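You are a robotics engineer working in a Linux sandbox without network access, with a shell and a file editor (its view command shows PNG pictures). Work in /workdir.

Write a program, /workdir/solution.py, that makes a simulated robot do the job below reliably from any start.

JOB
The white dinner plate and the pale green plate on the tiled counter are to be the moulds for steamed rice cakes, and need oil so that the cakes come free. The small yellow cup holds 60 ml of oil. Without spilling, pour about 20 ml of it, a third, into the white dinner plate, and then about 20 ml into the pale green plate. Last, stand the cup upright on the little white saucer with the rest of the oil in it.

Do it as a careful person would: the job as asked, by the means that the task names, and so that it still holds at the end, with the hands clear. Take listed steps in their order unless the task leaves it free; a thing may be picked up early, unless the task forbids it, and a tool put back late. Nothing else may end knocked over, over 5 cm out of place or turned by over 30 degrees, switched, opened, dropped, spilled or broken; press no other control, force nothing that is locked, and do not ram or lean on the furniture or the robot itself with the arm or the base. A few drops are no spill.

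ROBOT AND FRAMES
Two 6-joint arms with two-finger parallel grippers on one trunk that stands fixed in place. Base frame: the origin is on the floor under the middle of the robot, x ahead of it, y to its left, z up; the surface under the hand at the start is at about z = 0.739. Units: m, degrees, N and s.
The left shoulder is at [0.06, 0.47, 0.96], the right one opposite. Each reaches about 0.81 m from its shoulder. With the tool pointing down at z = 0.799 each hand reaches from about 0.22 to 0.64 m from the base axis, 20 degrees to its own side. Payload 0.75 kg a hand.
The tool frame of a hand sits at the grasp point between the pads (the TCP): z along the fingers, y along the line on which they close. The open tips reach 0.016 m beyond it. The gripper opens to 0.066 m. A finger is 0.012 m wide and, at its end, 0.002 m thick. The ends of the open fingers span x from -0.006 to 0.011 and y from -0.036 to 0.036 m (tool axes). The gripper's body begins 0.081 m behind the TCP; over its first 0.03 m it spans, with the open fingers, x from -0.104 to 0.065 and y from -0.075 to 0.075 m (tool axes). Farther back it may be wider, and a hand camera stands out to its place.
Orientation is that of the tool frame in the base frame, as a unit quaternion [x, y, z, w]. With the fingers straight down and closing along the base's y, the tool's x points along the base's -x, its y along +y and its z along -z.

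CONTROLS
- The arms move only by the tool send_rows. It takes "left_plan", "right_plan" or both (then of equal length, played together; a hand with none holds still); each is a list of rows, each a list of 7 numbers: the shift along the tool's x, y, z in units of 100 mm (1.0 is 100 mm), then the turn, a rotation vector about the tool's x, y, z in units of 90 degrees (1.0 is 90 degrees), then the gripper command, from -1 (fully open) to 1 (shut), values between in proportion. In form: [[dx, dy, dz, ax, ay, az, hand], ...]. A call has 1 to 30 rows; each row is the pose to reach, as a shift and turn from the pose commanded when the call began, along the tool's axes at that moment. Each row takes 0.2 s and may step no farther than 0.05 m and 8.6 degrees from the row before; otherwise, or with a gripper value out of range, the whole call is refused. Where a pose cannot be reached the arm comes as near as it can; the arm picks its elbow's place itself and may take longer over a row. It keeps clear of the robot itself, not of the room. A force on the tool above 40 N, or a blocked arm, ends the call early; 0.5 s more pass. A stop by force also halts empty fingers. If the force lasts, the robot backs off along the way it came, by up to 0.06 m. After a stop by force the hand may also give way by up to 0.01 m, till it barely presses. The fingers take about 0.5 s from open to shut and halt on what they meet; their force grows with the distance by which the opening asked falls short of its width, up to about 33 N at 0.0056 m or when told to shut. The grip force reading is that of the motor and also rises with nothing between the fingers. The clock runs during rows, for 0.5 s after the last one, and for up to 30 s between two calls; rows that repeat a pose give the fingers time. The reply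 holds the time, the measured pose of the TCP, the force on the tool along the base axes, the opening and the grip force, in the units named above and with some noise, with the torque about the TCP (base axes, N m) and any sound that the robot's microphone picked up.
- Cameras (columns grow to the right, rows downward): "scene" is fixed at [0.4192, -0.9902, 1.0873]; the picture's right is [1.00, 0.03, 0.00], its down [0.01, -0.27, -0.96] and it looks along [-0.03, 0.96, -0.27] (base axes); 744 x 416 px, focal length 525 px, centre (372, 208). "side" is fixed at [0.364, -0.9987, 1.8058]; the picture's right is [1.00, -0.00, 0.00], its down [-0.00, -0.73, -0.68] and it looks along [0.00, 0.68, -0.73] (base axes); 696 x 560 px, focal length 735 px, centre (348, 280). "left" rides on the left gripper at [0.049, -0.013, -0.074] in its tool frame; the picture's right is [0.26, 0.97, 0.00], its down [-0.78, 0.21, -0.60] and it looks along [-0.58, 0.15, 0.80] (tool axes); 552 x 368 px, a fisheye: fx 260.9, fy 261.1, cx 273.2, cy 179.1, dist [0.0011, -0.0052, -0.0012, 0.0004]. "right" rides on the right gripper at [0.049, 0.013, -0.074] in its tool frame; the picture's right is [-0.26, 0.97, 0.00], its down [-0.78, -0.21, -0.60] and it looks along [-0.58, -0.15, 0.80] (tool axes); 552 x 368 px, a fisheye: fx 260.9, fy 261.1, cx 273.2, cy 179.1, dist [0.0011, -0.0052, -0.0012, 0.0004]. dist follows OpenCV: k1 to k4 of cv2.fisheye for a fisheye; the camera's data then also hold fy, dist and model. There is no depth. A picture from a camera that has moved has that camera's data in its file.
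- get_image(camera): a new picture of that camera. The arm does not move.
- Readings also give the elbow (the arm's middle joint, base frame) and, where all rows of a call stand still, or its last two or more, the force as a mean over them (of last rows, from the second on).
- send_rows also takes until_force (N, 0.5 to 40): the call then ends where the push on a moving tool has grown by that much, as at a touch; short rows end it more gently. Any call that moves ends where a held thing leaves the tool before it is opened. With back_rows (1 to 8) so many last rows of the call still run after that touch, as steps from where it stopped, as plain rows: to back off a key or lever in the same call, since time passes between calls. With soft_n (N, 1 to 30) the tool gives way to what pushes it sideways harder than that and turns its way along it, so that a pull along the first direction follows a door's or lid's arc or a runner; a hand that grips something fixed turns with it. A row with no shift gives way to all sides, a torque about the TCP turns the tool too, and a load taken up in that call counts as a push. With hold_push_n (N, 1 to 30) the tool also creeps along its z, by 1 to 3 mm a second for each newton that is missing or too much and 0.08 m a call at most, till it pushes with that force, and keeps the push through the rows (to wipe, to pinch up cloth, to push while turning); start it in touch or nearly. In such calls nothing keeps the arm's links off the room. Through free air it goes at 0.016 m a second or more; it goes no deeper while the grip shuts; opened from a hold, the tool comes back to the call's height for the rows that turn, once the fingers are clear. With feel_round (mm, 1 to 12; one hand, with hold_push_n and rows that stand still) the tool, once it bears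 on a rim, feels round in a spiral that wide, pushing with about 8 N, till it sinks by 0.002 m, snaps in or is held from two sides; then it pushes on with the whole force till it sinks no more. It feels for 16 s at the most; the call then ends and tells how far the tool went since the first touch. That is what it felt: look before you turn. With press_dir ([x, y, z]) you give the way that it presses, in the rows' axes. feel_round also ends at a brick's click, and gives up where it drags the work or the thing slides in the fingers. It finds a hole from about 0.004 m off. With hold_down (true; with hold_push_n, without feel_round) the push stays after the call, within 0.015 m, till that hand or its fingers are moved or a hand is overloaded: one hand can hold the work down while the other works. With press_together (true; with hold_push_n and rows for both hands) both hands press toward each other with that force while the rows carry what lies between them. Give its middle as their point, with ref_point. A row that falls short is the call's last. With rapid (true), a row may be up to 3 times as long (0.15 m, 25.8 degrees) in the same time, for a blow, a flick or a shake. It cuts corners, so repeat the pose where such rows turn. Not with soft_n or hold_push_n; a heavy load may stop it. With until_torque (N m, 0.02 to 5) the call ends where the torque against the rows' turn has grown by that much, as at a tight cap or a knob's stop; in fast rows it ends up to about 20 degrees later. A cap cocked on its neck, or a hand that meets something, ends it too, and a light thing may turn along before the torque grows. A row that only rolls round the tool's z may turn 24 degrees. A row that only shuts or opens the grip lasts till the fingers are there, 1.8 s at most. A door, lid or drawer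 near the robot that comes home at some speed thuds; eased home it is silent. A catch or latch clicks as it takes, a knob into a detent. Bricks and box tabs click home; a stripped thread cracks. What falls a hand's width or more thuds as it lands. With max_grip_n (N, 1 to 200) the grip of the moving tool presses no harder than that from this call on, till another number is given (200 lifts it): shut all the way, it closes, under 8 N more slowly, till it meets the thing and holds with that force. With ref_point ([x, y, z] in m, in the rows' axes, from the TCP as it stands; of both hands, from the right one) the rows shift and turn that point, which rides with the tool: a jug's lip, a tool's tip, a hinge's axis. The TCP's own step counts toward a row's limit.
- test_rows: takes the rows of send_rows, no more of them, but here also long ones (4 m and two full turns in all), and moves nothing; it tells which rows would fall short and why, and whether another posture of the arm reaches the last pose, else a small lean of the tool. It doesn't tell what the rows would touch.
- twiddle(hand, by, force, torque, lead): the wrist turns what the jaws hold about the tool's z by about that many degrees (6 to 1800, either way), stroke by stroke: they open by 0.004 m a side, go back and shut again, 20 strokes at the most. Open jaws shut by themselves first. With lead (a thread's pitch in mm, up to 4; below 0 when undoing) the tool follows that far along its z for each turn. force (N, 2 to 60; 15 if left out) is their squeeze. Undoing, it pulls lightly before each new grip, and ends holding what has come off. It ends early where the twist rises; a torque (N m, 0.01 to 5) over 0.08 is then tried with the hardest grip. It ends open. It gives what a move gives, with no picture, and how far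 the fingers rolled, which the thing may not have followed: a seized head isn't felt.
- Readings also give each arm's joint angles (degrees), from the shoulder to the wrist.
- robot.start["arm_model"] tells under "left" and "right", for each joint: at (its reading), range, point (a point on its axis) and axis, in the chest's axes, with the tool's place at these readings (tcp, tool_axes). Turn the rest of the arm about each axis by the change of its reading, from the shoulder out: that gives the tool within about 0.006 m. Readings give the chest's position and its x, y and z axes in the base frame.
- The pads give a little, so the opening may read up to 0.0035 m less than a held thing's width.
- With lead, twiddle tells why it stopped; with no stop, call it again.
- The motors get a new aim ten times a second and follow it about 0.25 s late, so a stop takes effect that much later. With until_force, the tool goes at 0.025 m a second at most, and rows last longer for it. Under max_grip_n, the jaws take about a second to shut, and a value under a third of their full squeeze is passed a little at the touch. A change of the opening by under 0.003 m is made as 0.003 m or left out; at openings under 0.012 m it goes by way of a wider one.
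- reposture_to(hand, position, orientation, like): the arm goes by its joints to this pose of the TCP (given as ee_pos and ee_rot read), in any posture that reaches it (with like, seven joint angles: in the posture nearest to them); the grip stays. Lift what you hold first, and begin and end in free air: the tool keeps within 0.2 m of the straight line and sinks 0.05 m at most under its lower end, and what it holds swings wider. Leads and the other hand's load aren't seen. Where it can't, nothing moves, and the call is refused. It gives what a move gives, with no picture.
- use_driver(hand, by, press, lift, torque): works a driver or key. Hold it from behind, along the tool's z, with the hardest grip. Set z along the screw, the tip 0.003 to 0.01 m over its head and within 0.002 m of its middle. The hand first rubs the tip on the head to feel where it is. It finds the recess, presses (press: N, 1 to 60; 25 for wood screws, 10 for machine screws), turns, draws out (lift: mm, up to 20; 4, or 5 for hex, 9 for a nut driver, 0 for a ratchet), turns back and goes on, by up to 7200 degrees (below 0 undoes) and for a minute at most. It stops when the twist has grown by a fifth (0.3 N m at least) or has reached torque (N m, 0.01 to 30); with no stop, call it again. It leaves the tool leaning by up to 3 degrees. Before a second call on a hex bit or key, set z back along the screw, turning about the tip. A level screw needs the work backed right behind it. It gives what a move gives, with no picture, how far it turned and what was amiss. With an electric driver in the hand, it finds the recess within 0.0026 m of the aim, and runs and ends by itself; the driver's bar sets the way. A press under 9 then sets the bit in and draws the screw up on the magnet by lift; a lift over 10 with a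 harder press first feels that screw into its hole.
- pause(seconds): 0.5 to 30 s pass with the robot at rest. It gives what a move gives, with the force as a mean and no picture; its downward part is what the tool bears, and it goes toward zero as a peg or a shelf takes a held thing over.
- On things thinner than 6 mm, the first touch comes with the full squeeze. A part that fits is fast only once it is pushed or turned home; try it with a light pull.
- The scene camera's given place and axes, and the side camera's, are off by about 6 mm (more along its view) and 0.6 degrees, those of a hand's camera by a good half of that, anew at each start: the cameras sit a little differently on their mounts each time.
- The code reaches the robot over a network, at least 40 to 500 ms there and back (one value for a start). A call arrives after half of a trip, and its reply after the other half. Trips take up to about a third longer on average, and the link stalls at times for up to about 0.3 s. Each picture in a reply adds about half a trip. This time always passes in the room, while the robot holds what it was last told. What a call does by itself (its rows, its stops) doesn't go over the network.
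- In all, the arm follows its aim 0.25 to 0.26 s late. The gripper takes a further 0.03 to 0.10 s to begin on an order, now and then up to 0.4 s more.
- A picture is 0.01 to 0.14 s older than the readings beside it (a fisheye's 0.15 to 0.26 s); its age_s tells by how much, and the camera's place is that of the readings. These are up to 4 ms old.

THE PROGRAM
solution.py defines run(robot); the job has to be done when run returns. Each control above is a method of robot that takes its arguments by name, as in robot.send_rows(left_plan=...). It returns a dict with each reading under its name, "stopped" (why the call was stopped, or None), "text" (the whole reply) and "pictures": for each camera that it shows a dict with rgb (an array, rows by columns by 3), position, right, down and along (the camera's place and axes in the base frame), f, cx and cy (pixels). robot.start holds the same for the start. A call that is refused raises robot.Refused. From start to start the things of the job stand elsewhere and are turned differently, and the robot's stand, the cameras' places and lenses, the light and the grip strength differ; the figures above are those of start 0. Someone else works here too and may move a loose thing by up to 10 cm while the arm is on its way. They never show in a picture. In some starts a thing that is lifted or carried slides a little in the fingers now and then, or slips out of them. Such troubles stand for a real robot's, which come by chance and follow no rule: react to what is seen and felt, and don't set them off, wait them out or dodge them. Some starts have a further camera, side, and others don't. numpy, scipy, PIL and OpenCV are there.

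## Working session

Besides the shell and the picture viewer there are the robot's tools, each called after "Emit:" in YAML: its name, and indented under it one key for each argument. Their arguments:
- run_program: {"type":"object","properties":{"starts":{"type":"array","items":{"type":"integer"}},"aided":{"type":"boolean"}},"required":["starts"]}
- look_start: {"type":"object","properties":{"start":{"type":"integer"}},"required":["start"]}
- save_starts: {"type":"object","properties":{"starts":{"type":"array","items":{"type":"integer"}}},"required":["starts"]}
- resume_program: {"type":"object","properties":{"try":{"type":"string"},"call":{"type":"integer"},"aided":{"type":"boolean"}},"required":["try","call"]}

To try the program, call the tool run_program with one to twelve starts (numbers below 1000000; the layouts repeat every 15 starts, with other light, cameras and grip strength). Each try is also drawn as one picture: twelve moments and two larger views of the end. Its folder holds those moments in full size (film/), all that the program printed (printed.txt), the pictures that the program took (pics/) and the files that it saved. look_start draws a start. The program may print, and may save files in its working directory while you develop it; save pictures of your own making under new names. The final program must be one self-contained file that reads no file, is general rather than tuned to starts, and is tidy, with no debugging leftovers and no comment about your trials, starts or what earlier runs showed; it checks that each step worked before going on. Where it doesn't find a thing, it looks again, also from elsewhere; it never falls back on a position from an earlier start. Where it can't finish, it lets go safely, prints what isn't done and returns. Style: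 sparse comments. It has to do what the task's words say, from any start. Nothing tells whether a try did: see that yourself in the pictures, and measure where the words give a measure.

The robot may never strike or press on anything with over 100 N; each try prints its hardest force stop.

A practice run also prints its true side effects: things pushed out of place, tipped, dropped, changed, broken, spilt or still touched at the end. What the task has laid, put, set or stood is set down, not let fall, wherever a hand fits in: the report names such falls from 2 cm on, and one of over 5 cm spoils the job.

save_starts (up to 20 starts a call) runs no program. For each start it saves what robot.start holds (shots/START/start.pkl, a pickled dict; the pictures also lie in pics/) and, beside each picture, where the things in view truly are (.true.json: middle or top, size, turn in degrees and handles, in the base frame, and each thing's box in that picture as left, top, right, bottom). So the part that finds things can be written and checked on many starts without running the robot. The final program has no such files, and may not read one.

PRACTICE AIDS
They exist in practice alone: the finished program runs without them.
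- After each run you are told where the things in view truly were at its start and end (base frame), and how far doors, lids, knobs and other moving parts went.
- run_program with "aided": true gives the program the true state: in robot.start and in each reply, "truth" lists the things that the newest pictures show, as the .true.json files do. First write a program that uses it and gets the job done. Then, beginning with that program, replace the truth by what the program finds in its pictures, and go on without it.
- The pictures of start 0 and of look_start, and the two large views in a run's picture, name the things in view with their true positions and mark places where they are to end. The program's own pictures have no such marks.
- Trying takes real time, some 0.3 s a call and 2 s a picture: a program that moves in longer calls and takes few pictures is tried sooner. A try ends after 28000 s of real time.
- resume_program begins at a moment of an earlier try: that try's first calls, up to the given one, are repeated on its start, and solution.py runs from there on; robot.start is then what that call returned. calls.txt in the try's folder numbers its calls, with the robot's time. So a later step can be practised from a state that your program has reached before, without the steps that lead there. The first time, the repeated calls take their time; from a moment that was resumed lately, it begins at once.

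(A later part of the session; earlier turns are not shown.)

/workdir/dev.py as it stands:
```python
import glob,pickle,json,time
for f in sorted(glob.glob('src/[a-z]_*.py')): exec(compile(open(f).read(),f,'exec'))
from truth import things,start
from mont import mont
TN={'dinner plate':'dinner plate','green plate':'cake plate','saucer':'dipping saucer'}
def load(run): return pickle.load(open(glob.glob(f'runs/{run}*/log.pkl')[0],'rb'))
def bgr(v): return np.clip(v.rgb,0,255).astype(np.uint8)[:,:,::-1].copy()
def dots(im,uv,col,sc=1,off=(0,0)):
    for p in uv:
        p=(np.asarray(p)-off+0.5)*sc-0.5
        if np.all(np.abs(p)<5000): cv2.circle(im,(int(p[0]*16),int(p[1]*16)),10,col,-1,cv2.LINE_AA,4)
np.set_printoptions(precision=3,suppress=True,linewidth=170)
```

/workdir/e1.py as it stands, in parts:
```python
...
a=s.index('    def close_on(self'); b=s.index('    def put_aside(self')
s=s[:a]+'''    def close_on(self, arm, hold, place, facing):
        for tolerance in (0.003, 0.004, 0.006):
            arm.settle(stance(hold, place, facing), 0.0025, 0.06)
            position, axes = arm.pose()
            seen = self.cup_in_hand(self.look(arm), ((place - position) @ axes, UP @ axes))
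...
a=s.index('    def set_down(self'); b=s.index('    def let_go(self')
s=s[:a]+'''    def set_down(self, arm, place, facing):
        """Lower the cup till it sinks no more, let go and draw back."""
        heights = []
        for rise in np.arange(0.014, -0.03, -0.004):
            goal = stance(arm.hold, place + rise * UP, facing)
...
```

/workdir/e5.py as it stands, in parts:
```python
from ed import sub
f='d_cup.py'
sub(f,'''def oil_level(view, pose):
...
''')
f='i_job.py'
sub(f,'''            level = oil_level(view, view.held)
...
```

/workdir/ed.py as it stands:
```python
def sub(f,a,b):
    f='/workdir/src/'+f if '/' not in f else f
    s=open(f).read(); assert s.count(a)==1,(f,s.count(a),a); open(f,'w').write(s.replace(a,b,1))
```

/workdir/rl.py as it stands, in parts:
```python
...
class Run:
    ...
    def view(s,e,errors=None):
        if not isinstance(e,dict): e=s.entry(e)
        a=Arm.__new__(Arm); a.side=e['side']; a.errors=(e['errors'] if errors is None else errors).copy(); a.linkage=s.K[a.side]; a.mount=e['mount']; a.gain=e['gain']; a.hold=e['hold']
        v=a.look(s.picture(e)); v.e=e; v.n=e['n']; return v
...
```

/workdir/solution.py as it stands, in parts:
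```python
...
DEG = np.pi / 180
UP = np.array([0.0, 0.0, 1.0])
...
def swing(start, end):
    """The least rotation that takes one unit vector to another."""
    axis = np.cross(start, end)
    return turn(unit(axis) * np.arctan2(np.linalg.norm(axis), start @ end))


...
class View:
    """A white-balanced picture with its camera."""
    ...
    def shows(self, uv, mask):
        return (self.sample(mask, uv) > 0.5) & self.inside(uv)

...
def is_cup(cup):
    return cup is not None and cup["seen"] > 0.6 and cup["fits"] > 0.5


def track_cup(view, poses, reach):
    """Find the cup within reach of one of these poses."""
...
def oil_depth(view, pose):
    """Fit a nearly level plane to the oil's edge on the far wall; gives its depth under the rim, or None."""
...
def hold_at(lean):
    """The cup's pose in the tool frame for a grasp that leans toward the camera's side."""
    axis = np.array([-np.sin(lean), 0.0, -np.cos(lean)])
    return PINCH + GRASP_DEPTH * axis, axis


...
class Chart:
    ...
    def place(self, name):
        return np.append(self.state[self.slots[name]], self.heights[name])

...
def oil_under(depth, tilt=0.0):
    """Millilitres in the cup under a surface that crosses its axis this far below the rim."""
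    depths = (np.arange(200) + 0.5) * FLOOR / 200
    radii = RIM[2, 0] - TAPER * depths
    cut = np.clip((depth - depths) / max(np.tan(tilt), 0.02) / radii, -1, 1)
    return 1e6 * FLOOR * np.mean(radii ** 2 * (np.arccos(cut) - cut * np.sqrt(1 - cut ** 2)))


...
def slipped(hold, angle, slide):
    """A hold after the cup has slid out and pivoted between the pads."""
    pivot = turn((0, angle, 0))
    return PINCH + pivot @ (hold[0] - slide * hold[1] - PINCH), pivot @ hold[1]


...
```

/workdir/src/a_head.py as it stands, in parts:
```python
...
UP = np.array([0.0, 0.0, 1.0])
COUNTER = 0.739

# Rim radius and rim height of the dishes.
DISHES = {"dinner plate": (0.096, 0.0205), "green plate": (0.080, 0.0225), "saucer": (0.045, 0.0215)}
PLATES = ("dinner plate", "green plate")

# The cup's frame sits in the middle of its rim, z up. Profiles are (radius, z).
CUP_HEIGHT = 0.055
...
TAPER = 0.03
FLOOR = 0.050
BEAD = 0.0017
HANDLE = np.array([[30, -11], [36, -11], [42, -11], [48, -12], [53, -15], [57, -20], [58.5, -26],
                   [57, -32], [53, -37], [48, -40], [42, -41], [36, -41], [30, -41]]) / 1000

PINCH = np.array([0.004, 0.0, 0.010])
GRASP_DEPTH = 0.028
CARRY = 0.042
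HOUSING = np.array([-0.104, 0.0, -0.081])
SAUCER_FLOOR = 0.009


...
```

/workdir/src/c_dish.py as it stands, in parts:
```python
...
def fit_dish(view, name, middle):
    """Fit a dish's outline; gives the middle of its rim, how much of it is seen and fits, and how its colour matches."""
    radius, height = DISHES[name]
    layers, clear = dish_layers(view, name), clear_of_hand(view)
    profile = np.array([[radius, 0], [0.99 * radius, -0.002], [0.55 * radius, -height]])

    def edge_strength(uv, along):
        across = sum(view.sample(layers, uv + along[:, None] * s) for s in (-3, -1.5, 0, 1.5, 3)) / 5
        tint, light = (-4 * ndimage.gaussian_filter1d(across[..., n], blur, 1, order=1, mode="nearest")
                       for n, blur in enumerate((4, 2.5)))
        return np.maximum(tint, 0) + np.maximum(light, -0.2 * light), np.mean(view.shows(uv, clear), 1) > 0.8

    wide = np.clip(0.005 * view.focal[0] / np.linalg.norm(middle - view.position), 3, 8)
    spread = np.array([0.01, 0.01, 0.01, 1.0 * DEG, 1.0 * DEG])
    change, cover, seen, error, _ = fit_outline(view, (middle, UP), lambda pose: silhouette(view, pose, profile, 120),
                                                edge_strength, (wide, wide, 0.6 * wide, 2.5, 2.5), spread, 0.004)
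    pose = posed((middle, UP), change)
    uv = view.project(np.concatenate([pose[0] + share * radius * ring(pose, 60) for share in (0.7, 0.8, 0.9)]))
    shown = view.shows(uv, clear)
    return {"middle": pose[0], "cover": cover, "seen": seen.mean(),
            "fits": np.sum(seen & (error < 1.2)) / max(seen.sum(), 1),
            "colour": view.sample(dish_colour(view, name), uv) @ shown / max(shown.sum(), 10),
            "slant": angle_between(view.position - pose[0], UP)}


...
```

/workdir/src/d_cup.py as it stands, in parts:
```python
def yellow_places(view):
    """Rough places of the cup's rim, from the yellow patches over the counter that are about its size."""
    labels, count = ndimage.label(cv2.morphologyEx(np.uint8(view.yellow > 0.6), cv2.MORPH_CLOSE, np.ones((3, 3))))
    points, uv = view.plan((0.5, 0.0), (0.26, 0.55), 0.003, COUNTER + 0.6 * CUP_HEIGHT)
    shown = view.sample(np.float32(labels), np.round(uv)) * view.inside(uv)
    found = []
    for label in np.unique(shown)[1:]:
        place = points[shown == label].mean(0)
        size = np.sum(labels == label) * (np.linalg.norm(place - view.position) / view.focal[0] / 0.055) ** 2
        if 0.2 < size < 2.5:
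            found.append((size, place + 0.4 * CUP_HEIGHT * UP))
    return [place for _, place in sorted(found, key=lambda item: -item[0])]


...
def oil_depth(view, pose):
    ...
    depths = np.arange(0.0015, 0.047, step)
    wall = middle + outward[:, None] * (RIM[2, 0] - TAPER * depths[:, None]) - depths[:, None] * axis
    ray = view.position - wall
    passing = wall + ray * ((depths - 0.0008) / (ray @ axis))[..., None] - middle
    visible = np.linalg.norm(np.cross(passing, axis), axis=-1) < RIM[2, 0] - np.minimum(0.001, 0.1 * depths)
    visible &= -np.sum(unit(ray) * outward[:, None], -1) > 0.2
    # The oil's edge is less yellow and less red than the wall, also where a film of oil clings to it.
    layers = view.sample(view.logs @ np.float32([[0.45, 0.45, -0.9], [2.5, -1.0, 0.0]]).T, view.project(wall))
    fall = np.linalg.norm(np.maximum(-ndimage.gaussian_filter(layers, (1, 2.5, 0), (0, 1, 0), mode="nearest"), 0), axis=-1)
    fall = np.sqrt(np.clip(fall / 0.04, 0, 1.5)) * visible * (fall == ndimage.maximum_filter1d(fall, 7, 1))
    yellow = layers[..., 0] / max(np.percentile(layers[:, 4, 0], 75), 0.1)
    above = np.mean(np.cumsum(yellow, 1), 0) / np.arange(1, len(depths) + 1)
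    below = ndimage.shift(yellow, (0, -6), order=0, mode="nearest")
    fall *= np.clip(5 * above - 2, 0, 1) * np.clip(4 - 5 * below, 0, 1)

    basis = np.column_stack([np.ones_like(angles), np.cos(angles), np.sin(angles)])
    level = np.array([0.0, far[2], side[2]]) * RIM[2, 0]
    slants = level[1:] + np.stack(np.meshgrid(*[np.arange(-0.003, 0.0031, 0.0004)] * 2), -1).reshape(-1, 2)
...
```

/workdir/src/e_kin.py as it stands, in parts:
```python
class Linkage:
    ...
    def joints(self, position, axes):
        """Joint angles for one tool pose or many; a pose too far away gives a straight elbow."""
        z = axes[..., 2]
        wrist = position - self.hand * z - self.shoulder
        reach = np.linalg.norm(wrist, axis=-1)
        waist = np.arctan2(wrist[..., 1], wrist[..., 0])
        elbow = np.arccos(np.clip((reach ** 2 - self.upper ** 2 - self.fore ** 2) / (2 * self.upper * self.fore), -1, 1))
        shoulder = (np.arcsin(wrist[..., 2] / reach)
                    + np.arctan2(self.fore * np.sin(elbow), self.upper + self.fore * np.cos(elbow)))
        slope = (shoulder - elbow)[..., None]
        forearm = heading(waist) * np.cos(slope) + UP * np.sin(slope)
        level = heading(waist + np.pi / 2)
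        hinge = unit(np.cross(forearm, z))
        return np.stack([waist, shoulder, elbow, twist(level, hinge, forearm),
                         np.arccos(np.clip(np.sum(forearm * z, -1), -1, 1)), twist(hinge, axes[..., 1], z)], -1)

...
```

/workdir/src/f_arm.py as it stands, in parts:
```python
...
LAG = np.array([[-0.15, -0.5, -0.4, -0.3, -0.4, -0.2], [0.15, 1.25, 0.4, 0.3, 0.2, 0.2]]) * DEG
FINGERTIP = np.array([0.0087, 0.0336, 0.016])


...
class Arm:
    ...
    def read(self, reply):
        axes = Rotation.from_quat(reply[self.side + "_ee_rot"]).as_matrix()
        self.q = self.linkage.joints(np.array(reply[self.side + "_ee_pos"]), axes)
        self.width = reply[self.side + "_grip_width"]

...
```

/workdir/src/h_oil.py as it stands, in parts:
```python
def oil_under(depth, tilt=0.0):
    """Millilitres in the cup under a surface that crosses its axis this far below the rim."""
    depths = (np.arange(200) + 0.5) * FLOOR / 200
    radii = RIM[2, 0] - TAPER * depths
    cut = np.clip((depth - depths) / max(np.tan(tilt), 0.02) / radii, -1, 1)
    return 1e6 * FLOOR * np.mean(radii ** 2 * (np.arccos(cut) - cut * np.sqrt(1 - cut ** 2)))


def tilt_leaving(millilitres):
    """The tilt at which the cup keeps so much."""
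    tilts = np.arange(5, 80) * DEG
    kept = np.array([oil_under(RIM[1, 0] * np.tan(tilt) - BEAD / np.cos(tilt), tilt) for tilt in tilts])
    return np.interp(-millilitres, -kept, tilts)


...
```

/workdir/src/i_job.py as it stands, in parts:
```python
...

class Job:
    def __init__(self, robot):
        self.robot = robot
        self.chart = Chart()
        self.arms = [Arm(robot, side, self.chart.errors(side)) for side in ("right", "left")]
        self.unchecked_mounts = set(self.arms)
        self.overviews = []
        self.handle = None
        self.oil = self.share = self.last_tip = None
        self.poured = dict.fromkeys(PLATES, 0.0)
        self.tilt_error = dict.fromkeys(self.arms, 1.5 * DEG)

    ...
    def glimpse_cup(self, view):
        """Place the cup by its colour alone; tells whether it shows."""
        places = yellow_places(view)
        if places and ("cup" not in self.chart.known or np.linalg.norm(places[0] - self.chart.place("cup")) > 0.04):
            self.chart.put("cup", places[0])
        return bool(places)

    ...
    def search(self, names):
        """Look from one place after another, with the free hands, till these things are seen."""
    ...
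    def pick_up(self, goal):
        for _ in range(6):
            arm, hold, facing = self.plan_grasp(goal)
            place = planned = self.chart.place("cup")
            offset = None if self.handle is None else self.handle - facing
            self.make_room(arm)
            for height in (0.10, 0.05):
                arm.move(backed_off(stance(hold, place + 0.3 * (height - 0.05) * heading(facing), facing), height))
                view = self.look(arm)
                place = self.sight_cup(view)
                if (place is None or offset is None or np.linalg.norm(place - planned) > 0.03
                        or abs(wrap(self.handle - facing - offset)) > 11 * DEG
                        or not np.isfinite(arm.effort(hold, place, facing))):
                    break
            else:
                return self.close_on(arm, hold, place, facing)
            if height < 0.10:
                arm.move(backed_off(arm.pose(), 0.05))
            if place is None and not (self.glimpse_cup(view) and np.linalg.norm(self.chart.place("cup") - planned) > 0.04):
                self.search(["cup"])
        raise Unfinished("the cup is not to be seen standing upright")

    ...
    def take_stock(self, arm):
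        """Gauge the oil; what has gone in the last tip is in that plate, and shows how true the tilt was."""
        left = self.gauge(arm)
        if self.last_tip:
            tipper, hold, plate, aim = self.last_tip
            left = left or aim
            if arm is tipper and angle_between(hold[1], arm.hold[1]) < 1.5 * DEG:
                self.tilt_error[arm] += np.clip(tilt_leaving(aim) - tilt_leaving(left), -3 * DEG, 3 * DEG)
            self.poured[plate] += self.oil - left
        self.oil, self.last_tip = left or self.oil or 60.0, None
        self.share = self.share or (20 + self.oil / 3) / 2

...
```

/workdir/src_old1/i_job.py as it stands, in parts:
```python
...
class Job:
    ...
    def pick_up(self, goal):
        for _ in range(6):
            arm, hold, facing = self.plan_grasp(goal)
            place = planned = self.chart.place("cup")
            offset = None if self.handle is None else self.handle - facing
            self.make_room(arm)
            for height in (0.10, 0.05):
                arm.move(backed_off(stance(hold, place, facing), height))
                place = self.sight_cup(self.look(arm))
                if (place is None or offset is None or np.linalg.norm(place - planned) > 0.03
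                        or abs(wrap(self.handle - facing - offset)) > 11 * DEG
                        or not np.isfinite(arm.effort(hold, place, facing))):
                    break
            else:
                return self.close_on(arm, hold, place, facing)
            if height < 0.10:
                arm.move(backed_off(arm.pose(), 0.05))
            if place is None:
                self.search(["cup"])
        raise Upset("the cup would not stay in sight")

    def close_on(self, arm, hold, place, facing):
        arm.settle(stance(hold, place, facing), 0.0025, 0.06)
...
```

```bash
cd /workdir && cat ed.py && cp -r src src_old3 && cat > e6.py <<'EOF'
from ed import sub
sub('a_head.py', '''COUNTER = 0.739

''', '''COUNTER = 0.739
FULL_ML = 60.0
PORTION_ML = 20.0

''')
sub('a_head.py', '''FLOOR = 0.050
BEAD = 0.0017
''', '''INNER_DEPTH = 0.050
LIP_BEAD = 0.0017
''')
sub('a_head.py', '''PINCH = np.array([0.004, 0.0, 0.010])
GRASP_DEPTH = 0.028
CARRY = 0.042
HOUSING = np.array([-0.104, 0.0, -0.081])
SAUCER_FLOOR = 0.009
''', '''# Points of the hand, in the tool frame.
PINCH = np.array([0.004, 0.0, 0.010])
FINGERTIP = np.array([0.0087, 0.0336, 0.016])
HOUSING = np.array([-0.104, 0.0, -0.081])

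GRASP_DEPTH = 0.028
CARRY = 0.042
''')
sub('a_head.py', '''PLATES = ("dinner plate", "green plate")
''', '''PLATES = ("dinner plate", "green plate")
SAUCER_FLOOR = 0.009
''')
sub('f_arm.py', '''FINGERTIP = np.array([0.0087, 0.0336, 0.016])
''', '')
sub('h_oil.py', '''* FLOOR / 200''', '''* INNER_DEPTH / 200''')
sub('h_oil.py', '''1e6 * FLOOR *''', '''1e6 * INNER_DEPTH *''')
sub('h_oil.py', '''- BEAD /''', '''- LIP_BEAD /''')
sub('i_job.py', '''left or self.oil or 60.0, None''', '''left or self.oil or FULL_ML, None''')
sub('i_job.py', '''(20 + self.oil / 3) / 2''', '''(PORTION_ML + self.oil / 3) / 2''')
EOF
python3 e6.py && cat > build.sh <<'EOF'
#!/bin/bash
# build.sh [final | extra files...]
cd /workdir
python3 - "$@" <<'PY'
import glob, sys
text = "\n\n\n".join(open(f).read().strip("\n") for f in sorted(glob.glob("src/*.py"))) + "\n"
if sys.argv[1:] != ["final"]:
    text += "".join(open(f).read() for f in [*sys.argv[1:], "devlog.py"])
open("solution.py", "w").write(text)
PY
python3 -m py_compile solution.py && wc -l solution.py
EOF
./build.sh final; python3 -m pyflakes solution.py 2>&1 | head; python3 - <<'EOF'
import re, ast, collections
t = open('/workdir/solution.py').read()
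names = collections.Counter(re.findall(r'[A-Za-z_]\w*', t))
tree = ast.parse(t)
defs = [n.name for n in ast.walk(tree) if isinstance(n, (ast.FunctionDef, ast.ClassDef))]
defs += [x.id for n in tree.body if isinstance(n, ast.Assign) for x in n.targets if isinstance(x, ast.Name)]
defs += [n.attr for n in ast.walk(tree) if isinstance(n, ast.Attribute) and isinstance(n.ctx, ast.Store)]
print('once:', [d for d in set(defs) if names[d] < 2])
for f in ast.walk(tree):
    if isinstance(f, ast.FunctionDef):
        st = {n.id for n in ast.walk(f) if isinstance(n, ast.Name) and isinstance(n.ctx, ast.Store)} | {a.arg for a in f.args.args}
        ld = {n.id for n in ast.walk(f) if isinstance(n, ast.Name) and isinstance(n.ctx, ast.Load)}
        if st - ld - {'_', 'self'}: print(f.name, st - ld - {'_', 'self'})
print('long lines', [(i + 1, len(l)) for i, l in enumerate(t.split('\n')) if len(l) > 120])
EOF
```

```text
def sub(f,a,b):
    f='/workdir/src/'+f if '/' not in f else f
    s=open(f).read(); assert s.count(a)==1,(f,s.count(a),a); open(f,'w').write(s.replace(a,b,1))
1332 solution.py
python3.13: No module named pyflakes
once: []
yellow_places {'count'}
long lines [(278, 121), (424, 123), (475, 121), (1115, 123)]
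```

```bash
cd /workdir && cat > e7.py <<'EOF'
from ed import sub
sub('d_cup.py', '''    labels, count = ndimage.label(cv2.morphologyEx(np.uint8(view.yellow > 0.6), cv2.MORPH_CLOSE, np.ones((3, 3))))
''', '''    labels = ndimage.label(cv2.morphologyEx(np.uint8(view.yellow > 0.6), cv2.MORPH_CLOSE, np.ones((3, 3))))[0]
''')
sub('c_dish.py', '''"""Fit a dish's outline; gives the middle of its rim, how much of it is seen and fits, and how its colour matches."""''',
    '''"""Fit a dish's outline; gives the middle of its rim and how well its outline and colour match."""''')
sub('d_cup.py', '''    fall = np.linalg.norm(np.maximum(-ndimage.gaussian_filter(layers, (1, 2.5, 0), (0, 1, 0), mode="nearest"), 0), axis=-1)
''', '''    fall = -ndimage.gaussian_filter(layers, (1, 2.5, 0), (0, 1, 0), mode="nearest")
    fall = np.linalg.norm(np.maximum(fall, 0), axis=-1)
''')
sub('e_kin.py', '''        elbow = np.arccos(np.clip((reach ** 2 - self.upper ** 2 - self.fore ** 2) / (2 * self.upper * self.fore), -1, 1))
''', '''        straightness = (reach ** 2 - self.upper ** 2 - self.fore ** 2) / (2 * self.upper * self.fore)
        elbow = np.arccos(np.clip(straightness, -1, 1))
''')
sub('i_job.py', '''            if place is None and not (self.glimpse_cup(view) and np.linalg.norm(self.chart.place("cup") - planned) > 0.04):
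                self.search(["cup"])
''', '''            if place is None:
                self.glimpse_cup(view)
                if np.linalg.norm(self.chart.place("cup") - planned) < 0.04:
                    self.search(["cup"])
''')
sub('i_job.py', '''        """Place the cup by its colour alone; tells whether it shows."""''', '''        """Place the cup by its colour alone; tells whether it shows."""''')
sub('i_job.py', '''class Job:
    def __init__''', '''class Job:
    """The steps of the job, and what is known of the things and the oil."""

    def __init__''')
EOF
python3 e7.py && ./build.sh final && awk 'length>120' solution.py | wc -l; ls runs/018_start31 runs/018_start31/pics | head -30; cat runs/018_start31/pics/008_right.json 2>/dev/null | head -c 700; echo; cat t46.py; head -5 runs/018_start31/calls.txt | cut -c1-200
```

```text
1338 solution.py
0
runs/018_start31:
calls.txt
film
film.png
log.pkl
pics
printed.txt
solution.py
trace.txt

runs/018_start31/pics:
000_left.json
000_left.png
000_right.json
000_right.png
000_scene.json
000_scene.png
000_side.json
000_side.png
004_right.json
004_right.png
005_left.json
005_left.png
008_right.json
008_right.png
010_right.json
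010_right.png
012_right.json
012_right.png
015_right.json
{"position": [0.3616, -0.0262, 0.9457], "right": [0.9014, 0.4329, 0.0025], "down": [0.3426, -0.7169, 0.6072], "along": [0.2647, -0.5464, -0.7946], "f": 260.9, "cx": 273.2, "cy": 179.1, "fy": 261.1, "dist": [0.0011, -0.0052, -0.0012, 0.0004], "model": "fisheye", "age_s": 0.245}
from rl import *
import re
for d in ('016_start17','016_start22'):
    r=Run(d); n=None; out=[]
    for l in open(r.dir+'/trace.txt'):
        if ' pic ' in l: n=int(l.split()[3])
        if ' level ' in l:
            v=r.view(n); v.arm.hold=Job.cup_in_hand(None,v,v.arm.hold); v.arm.aim(v); out.append(f'{v.arm.side[0]}{oil_under(oil_depth(v,v.held)):.1f}')
    print(d,*out)
for d in sorted(glob.glob('runs/01[37]_*')):
    L=open(d+'/trace.txt').read().split('\n'); puts=[l for l in L if ' put ' in l]
    first=next(l for l in L if 'CLOSE ON' in l); c0=[l for l in puts if 'put cup' in l][0]
    print(d[5:],re.sub(r'\.0','',c0.split('put')[1]),re.sub(r'\.0','',first.split('CLOSE ON')[1]),[re.sub(r'\.0|  +','',l[:4]+l.split('put')[1]) for l in puts if 'cup' not in l][3:])
1 5.5 s send_rows
2 8.8 s send_rows
3 8.9 s get_image
4 9.9 s get_image
5 15.2 s send_rows
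```

```bash
cd /workdir && timeout 550 python3 fake.py 2>&1 | tail -18 | cut -c1-170
```

```text
0 grasp(r l4 o0 c0.0) pour(r f-40 c0.0) set(0.375,0.000 c0.0) grasp(l l0 o0 c0.0) pour(l f10 c0.0) set(0.390,0.030 c0.0) grasp(r l24 o-180 c0.0) set(0.601,-0.131 c0.0) | 
1 grasp(r l4 o0 c0.0) pour(r f-70 c0.0) set(0.375,0.000 c0.0) grasp(l l0 o0 c0.0) pour(l f20 c0.0) set(0.390,0.060 c0.0) grasp(l l24 o-180 c0.0) set(0.501,0.007 c0.0) | r
2 grasp(l l0 o0 c0.0) set(0.375,0.030 c0.0) grasp(r l8 o0 c0.1) pour(r f-60 c0.0) set(0.375,0.030 c0.1) grasp(l l4 o0 c0.0) pour(l f20 c0.0) set(0.390,0.045 c0.0) grasp(l
3 grasp(r l-6 o-20 c0.1) pour(r f-30 c0.0) set(0.375,0.015 c0.0) grasp(l l0 o0 c0.0) pour(l f20 c0.0) set(0.390,0.030 c0.0) grasp(r l24 o-180 c0.0) set(0.614,-0.144 c0.0)
4 grasp(l l0 o0 c0.0) set(0.375,0.000 c0.1) grasp(r l4 o0 c0.0) pour(r f-80 c0.0) set(0.375,0.000 c0.0) grasp(l l0 o0 c0.0) pour(l f20 c0.0) set(0.390,0.030 c0.0) grasp(l
5 grasp(r l-12 o30 c0.3) pour(r f0 c0.0) set(0.390,0.015 c0.0) grasp(l l4 o0 c0.0) pour(l f50 c0.0) set(0.390,0.030 c0.0) grasp(l l16 o0 c0.0) set(0.527,0.060 c0.1) | row
6 grasp(l l16 o10 c0.1) set(0.420,-0.030 c0.0) grasp(r l4 o-10 c0.1) pour(r f-60 c0.0) set(0.420,-0.015 c0.2) grasp(l l12 o10 c0.1) pour(l f90 c0.0) set(0.465,0.060 c0.0)
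7 grasp(r l0 o-30 c0.0) pour(r f-20 c0.0) set(0.375,0.000 c0.0) grasp(l l0 o-10 c0.0) pour(l f20 c0.0) set(0.390,0.030 c0.0) grasp(r l32 o-180 c0.0) set(0.532,-0.005 c0.0
8 grasp(r l4 o0 c0.0) pour(r f-20 c0.0) set(0.375,-0.030 c0.0) grasp(l l8 o0 c0.1) pour(l f60 c0.0) set(0.375,-0.030 c0.1) grasp(r l36 o-180 c0.0) set(0.574,-0.021 c0.0) 
9 grasp(r l-12 o0 c0.8) pour(r f0 c0.0) set(0.390,0.030 c0.0) grasp(l l4 o0 c0.0) pour(l f30 c0.0) set(0.390,0.030 c0.0) grasp(l l20 o-180 c0.0) set(0.580,0.140 c0.0) | r
10 grasp(r l-12 o-40 c0.3) pour(r f-10 c0.0) set(0.375,0.030 c0.0) grasp(l l4 o-10 c0.0) pour(l f20 c0.0) set(0.390,0.045 c0.0) grasp(l l24 o-180 c0.0) set(0.580,0.095 c0
11 grasp(r l12 o10 c0.2) pour(r f-80 c0.0) set(0.390,0.030 c0.0) grasp(l l4 o0 c0.0) pour(l f20 c0.0) set(0.390,0.030 c0.0) grasp(r l20 o-180 c0.0) set(0.605,-0.158 c0.0)
12 grasp(r l12 o-10 c0.6) pour(r f-80 c0.0) set(0.390,0.030 c0.0) grasp(l l4 o0 c0.0) pour(l f10 c0.0) set(0.390,0.045 c0.0) grasp(r l32 o-180 c0.0) set(0.567,-0.047 c0.0
13 grasp(r l-6 o-30 c0.2) pour(r f-10 c0.0) set(0.375,0.015 c0.0) grasp(l l0 o0 c0.0) pour(l f10 c0.0) set(0.390,0.030 c0.0) grasp(l l28 o-180 c0.0) set(0.574,0.082 c0.0)
14 grasp(l l0 o0 c0.0) set(0.375,0.000 c0.1) grasp(r l0 o0 c0.0) pour(r f-20 c0.0) set(0.375,0.000 c0.0) grasp(l l4 o0 c0.0) pour(l f80 c0.0) set(0.390,0.030 c0.0) grasp(
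```

```bash
cd /workdir && cat > gauge_run.py <<'EOF'
"""Re-gauge the oil from a try's saved hand pictures: python3 gauge_run.py 019"""
import sys, glob, json, os
from multiprocessing import Pool
from PIL import Image
exec("\n".join(open(f).read() for f in sorted(glob.glob('/workdir/src/*.py'))))
cv2.setNumThreads(1)
def pic(f):
    d = json.load(open(f[:-4] + '.json')); d['rgb'] = np.array(Image.open(f).convert('RGB')); return d
def one(d):
    gain = {s: View(pic(f'{d}/pics/000_{s}.png')).gain for s in ('left', 'right')}
    out = []
    for f in sorted(glob.glob(d + '/pics/*.png')):
        n, side = os.path.basename(f)[:-4].split('_')
        if side not in gain or n == '000': continue
        v = View(pic(f), gain[side]); s = 1 if side == 'left' else -1
        if v.position[2] > .95: continue
        u, _, vt = np.linalg.svd(np.array([[.26 * s, .97, 0], [-.78, .21 * s, -.6], [-.58, .15 * s, .8]]).T)
        axes = v.axes @ (u @ vt).T; position = v.position - axes @ [.049, -.013 * s, -.074]
        lean = np.arctan2(-(UP @ axes)[0], -(UP @ axes)[2])
        if abs(lean) > 24 * DEG: continue
        h = hold_at(lean)
        cup = track_cup(v, [(position + axes @ m, axes @ a) for m, a in (slipped(h, k * DEG, 0) for k in (0, -5, 5))], .012)
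        if not is_cup(cup): continue
        R = swing(cup['axis'], UP); v.axes = R @ v.axes; v.position = cup['middle'] + R @ (v.position - cup['middle'])
        depth = oil_depth(v, (cup['middle'], UP))
        out.append(f"{side[0]}{oil_under(depth):.0f}" if depth else '-')
    return d.split('_')[-1] + ' ' + ' '.join(out)
if __name__ == '__main__':
    with Pool(4) as p:
        for l in p.imap(one, sorted(glob.glob(f'/workdir/runs/{sys.argv[1]}_*'))): print(l)
EOF
time python3 gauge_run.py 018; ./build.sh final; grep -c '_say\|pickle\|open(' solution.py
```

```text
start31 r59 r59 r59 r59 r59 r58 r40 r40 r38 l40 l41 l41 l41 l39 l41 l21 l21 l22 - - -
start36 l59 l59 l58 r59 r57 r57 r57 r57 r50 r56 r38 r38 r38 l39 l39 l39 l39 l38 l39 l21 l21 l21
start40 r59 r58 r58 r58 r58 r59 r37 - r40 r40 r40 r40 r40 l40 l40 l41 l40 l39 l40 l23 l23 l23 l21 l21 l21
start41 r59 r59 r59 r59 r59 r59 r39 r39 r38 l39 l39 l39 l39 l37 l40 l21 l21 l22
start42 r59 r59 r59 r59 r59 r58 r40 r40 r40 l40 l40 l41 l41 l41 l40 l39 l22 l22 l22
start43 r60 r59 r60 r59 r59 r59 r60 r39 r39 r39 l40 l40 l40 l39 l40 l40 l21 l21 l21
start47 l59 l59 l59 r59 r59 r59 r59 r58 r59 r39 r39 r39 l40 l40 l39 l39 l39 l40 l21 l21 l22
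start49 l59 l58 l58 r59 r59 r59 r59 r59 r59 r58 r39 r39 r39 l39 l40 l39 l40 l39 l39 l20 l21 l21 - - - - -
1338 solution.py
0
real	0m37.671s
user	1m4.664s
sys	0m4.480s
```

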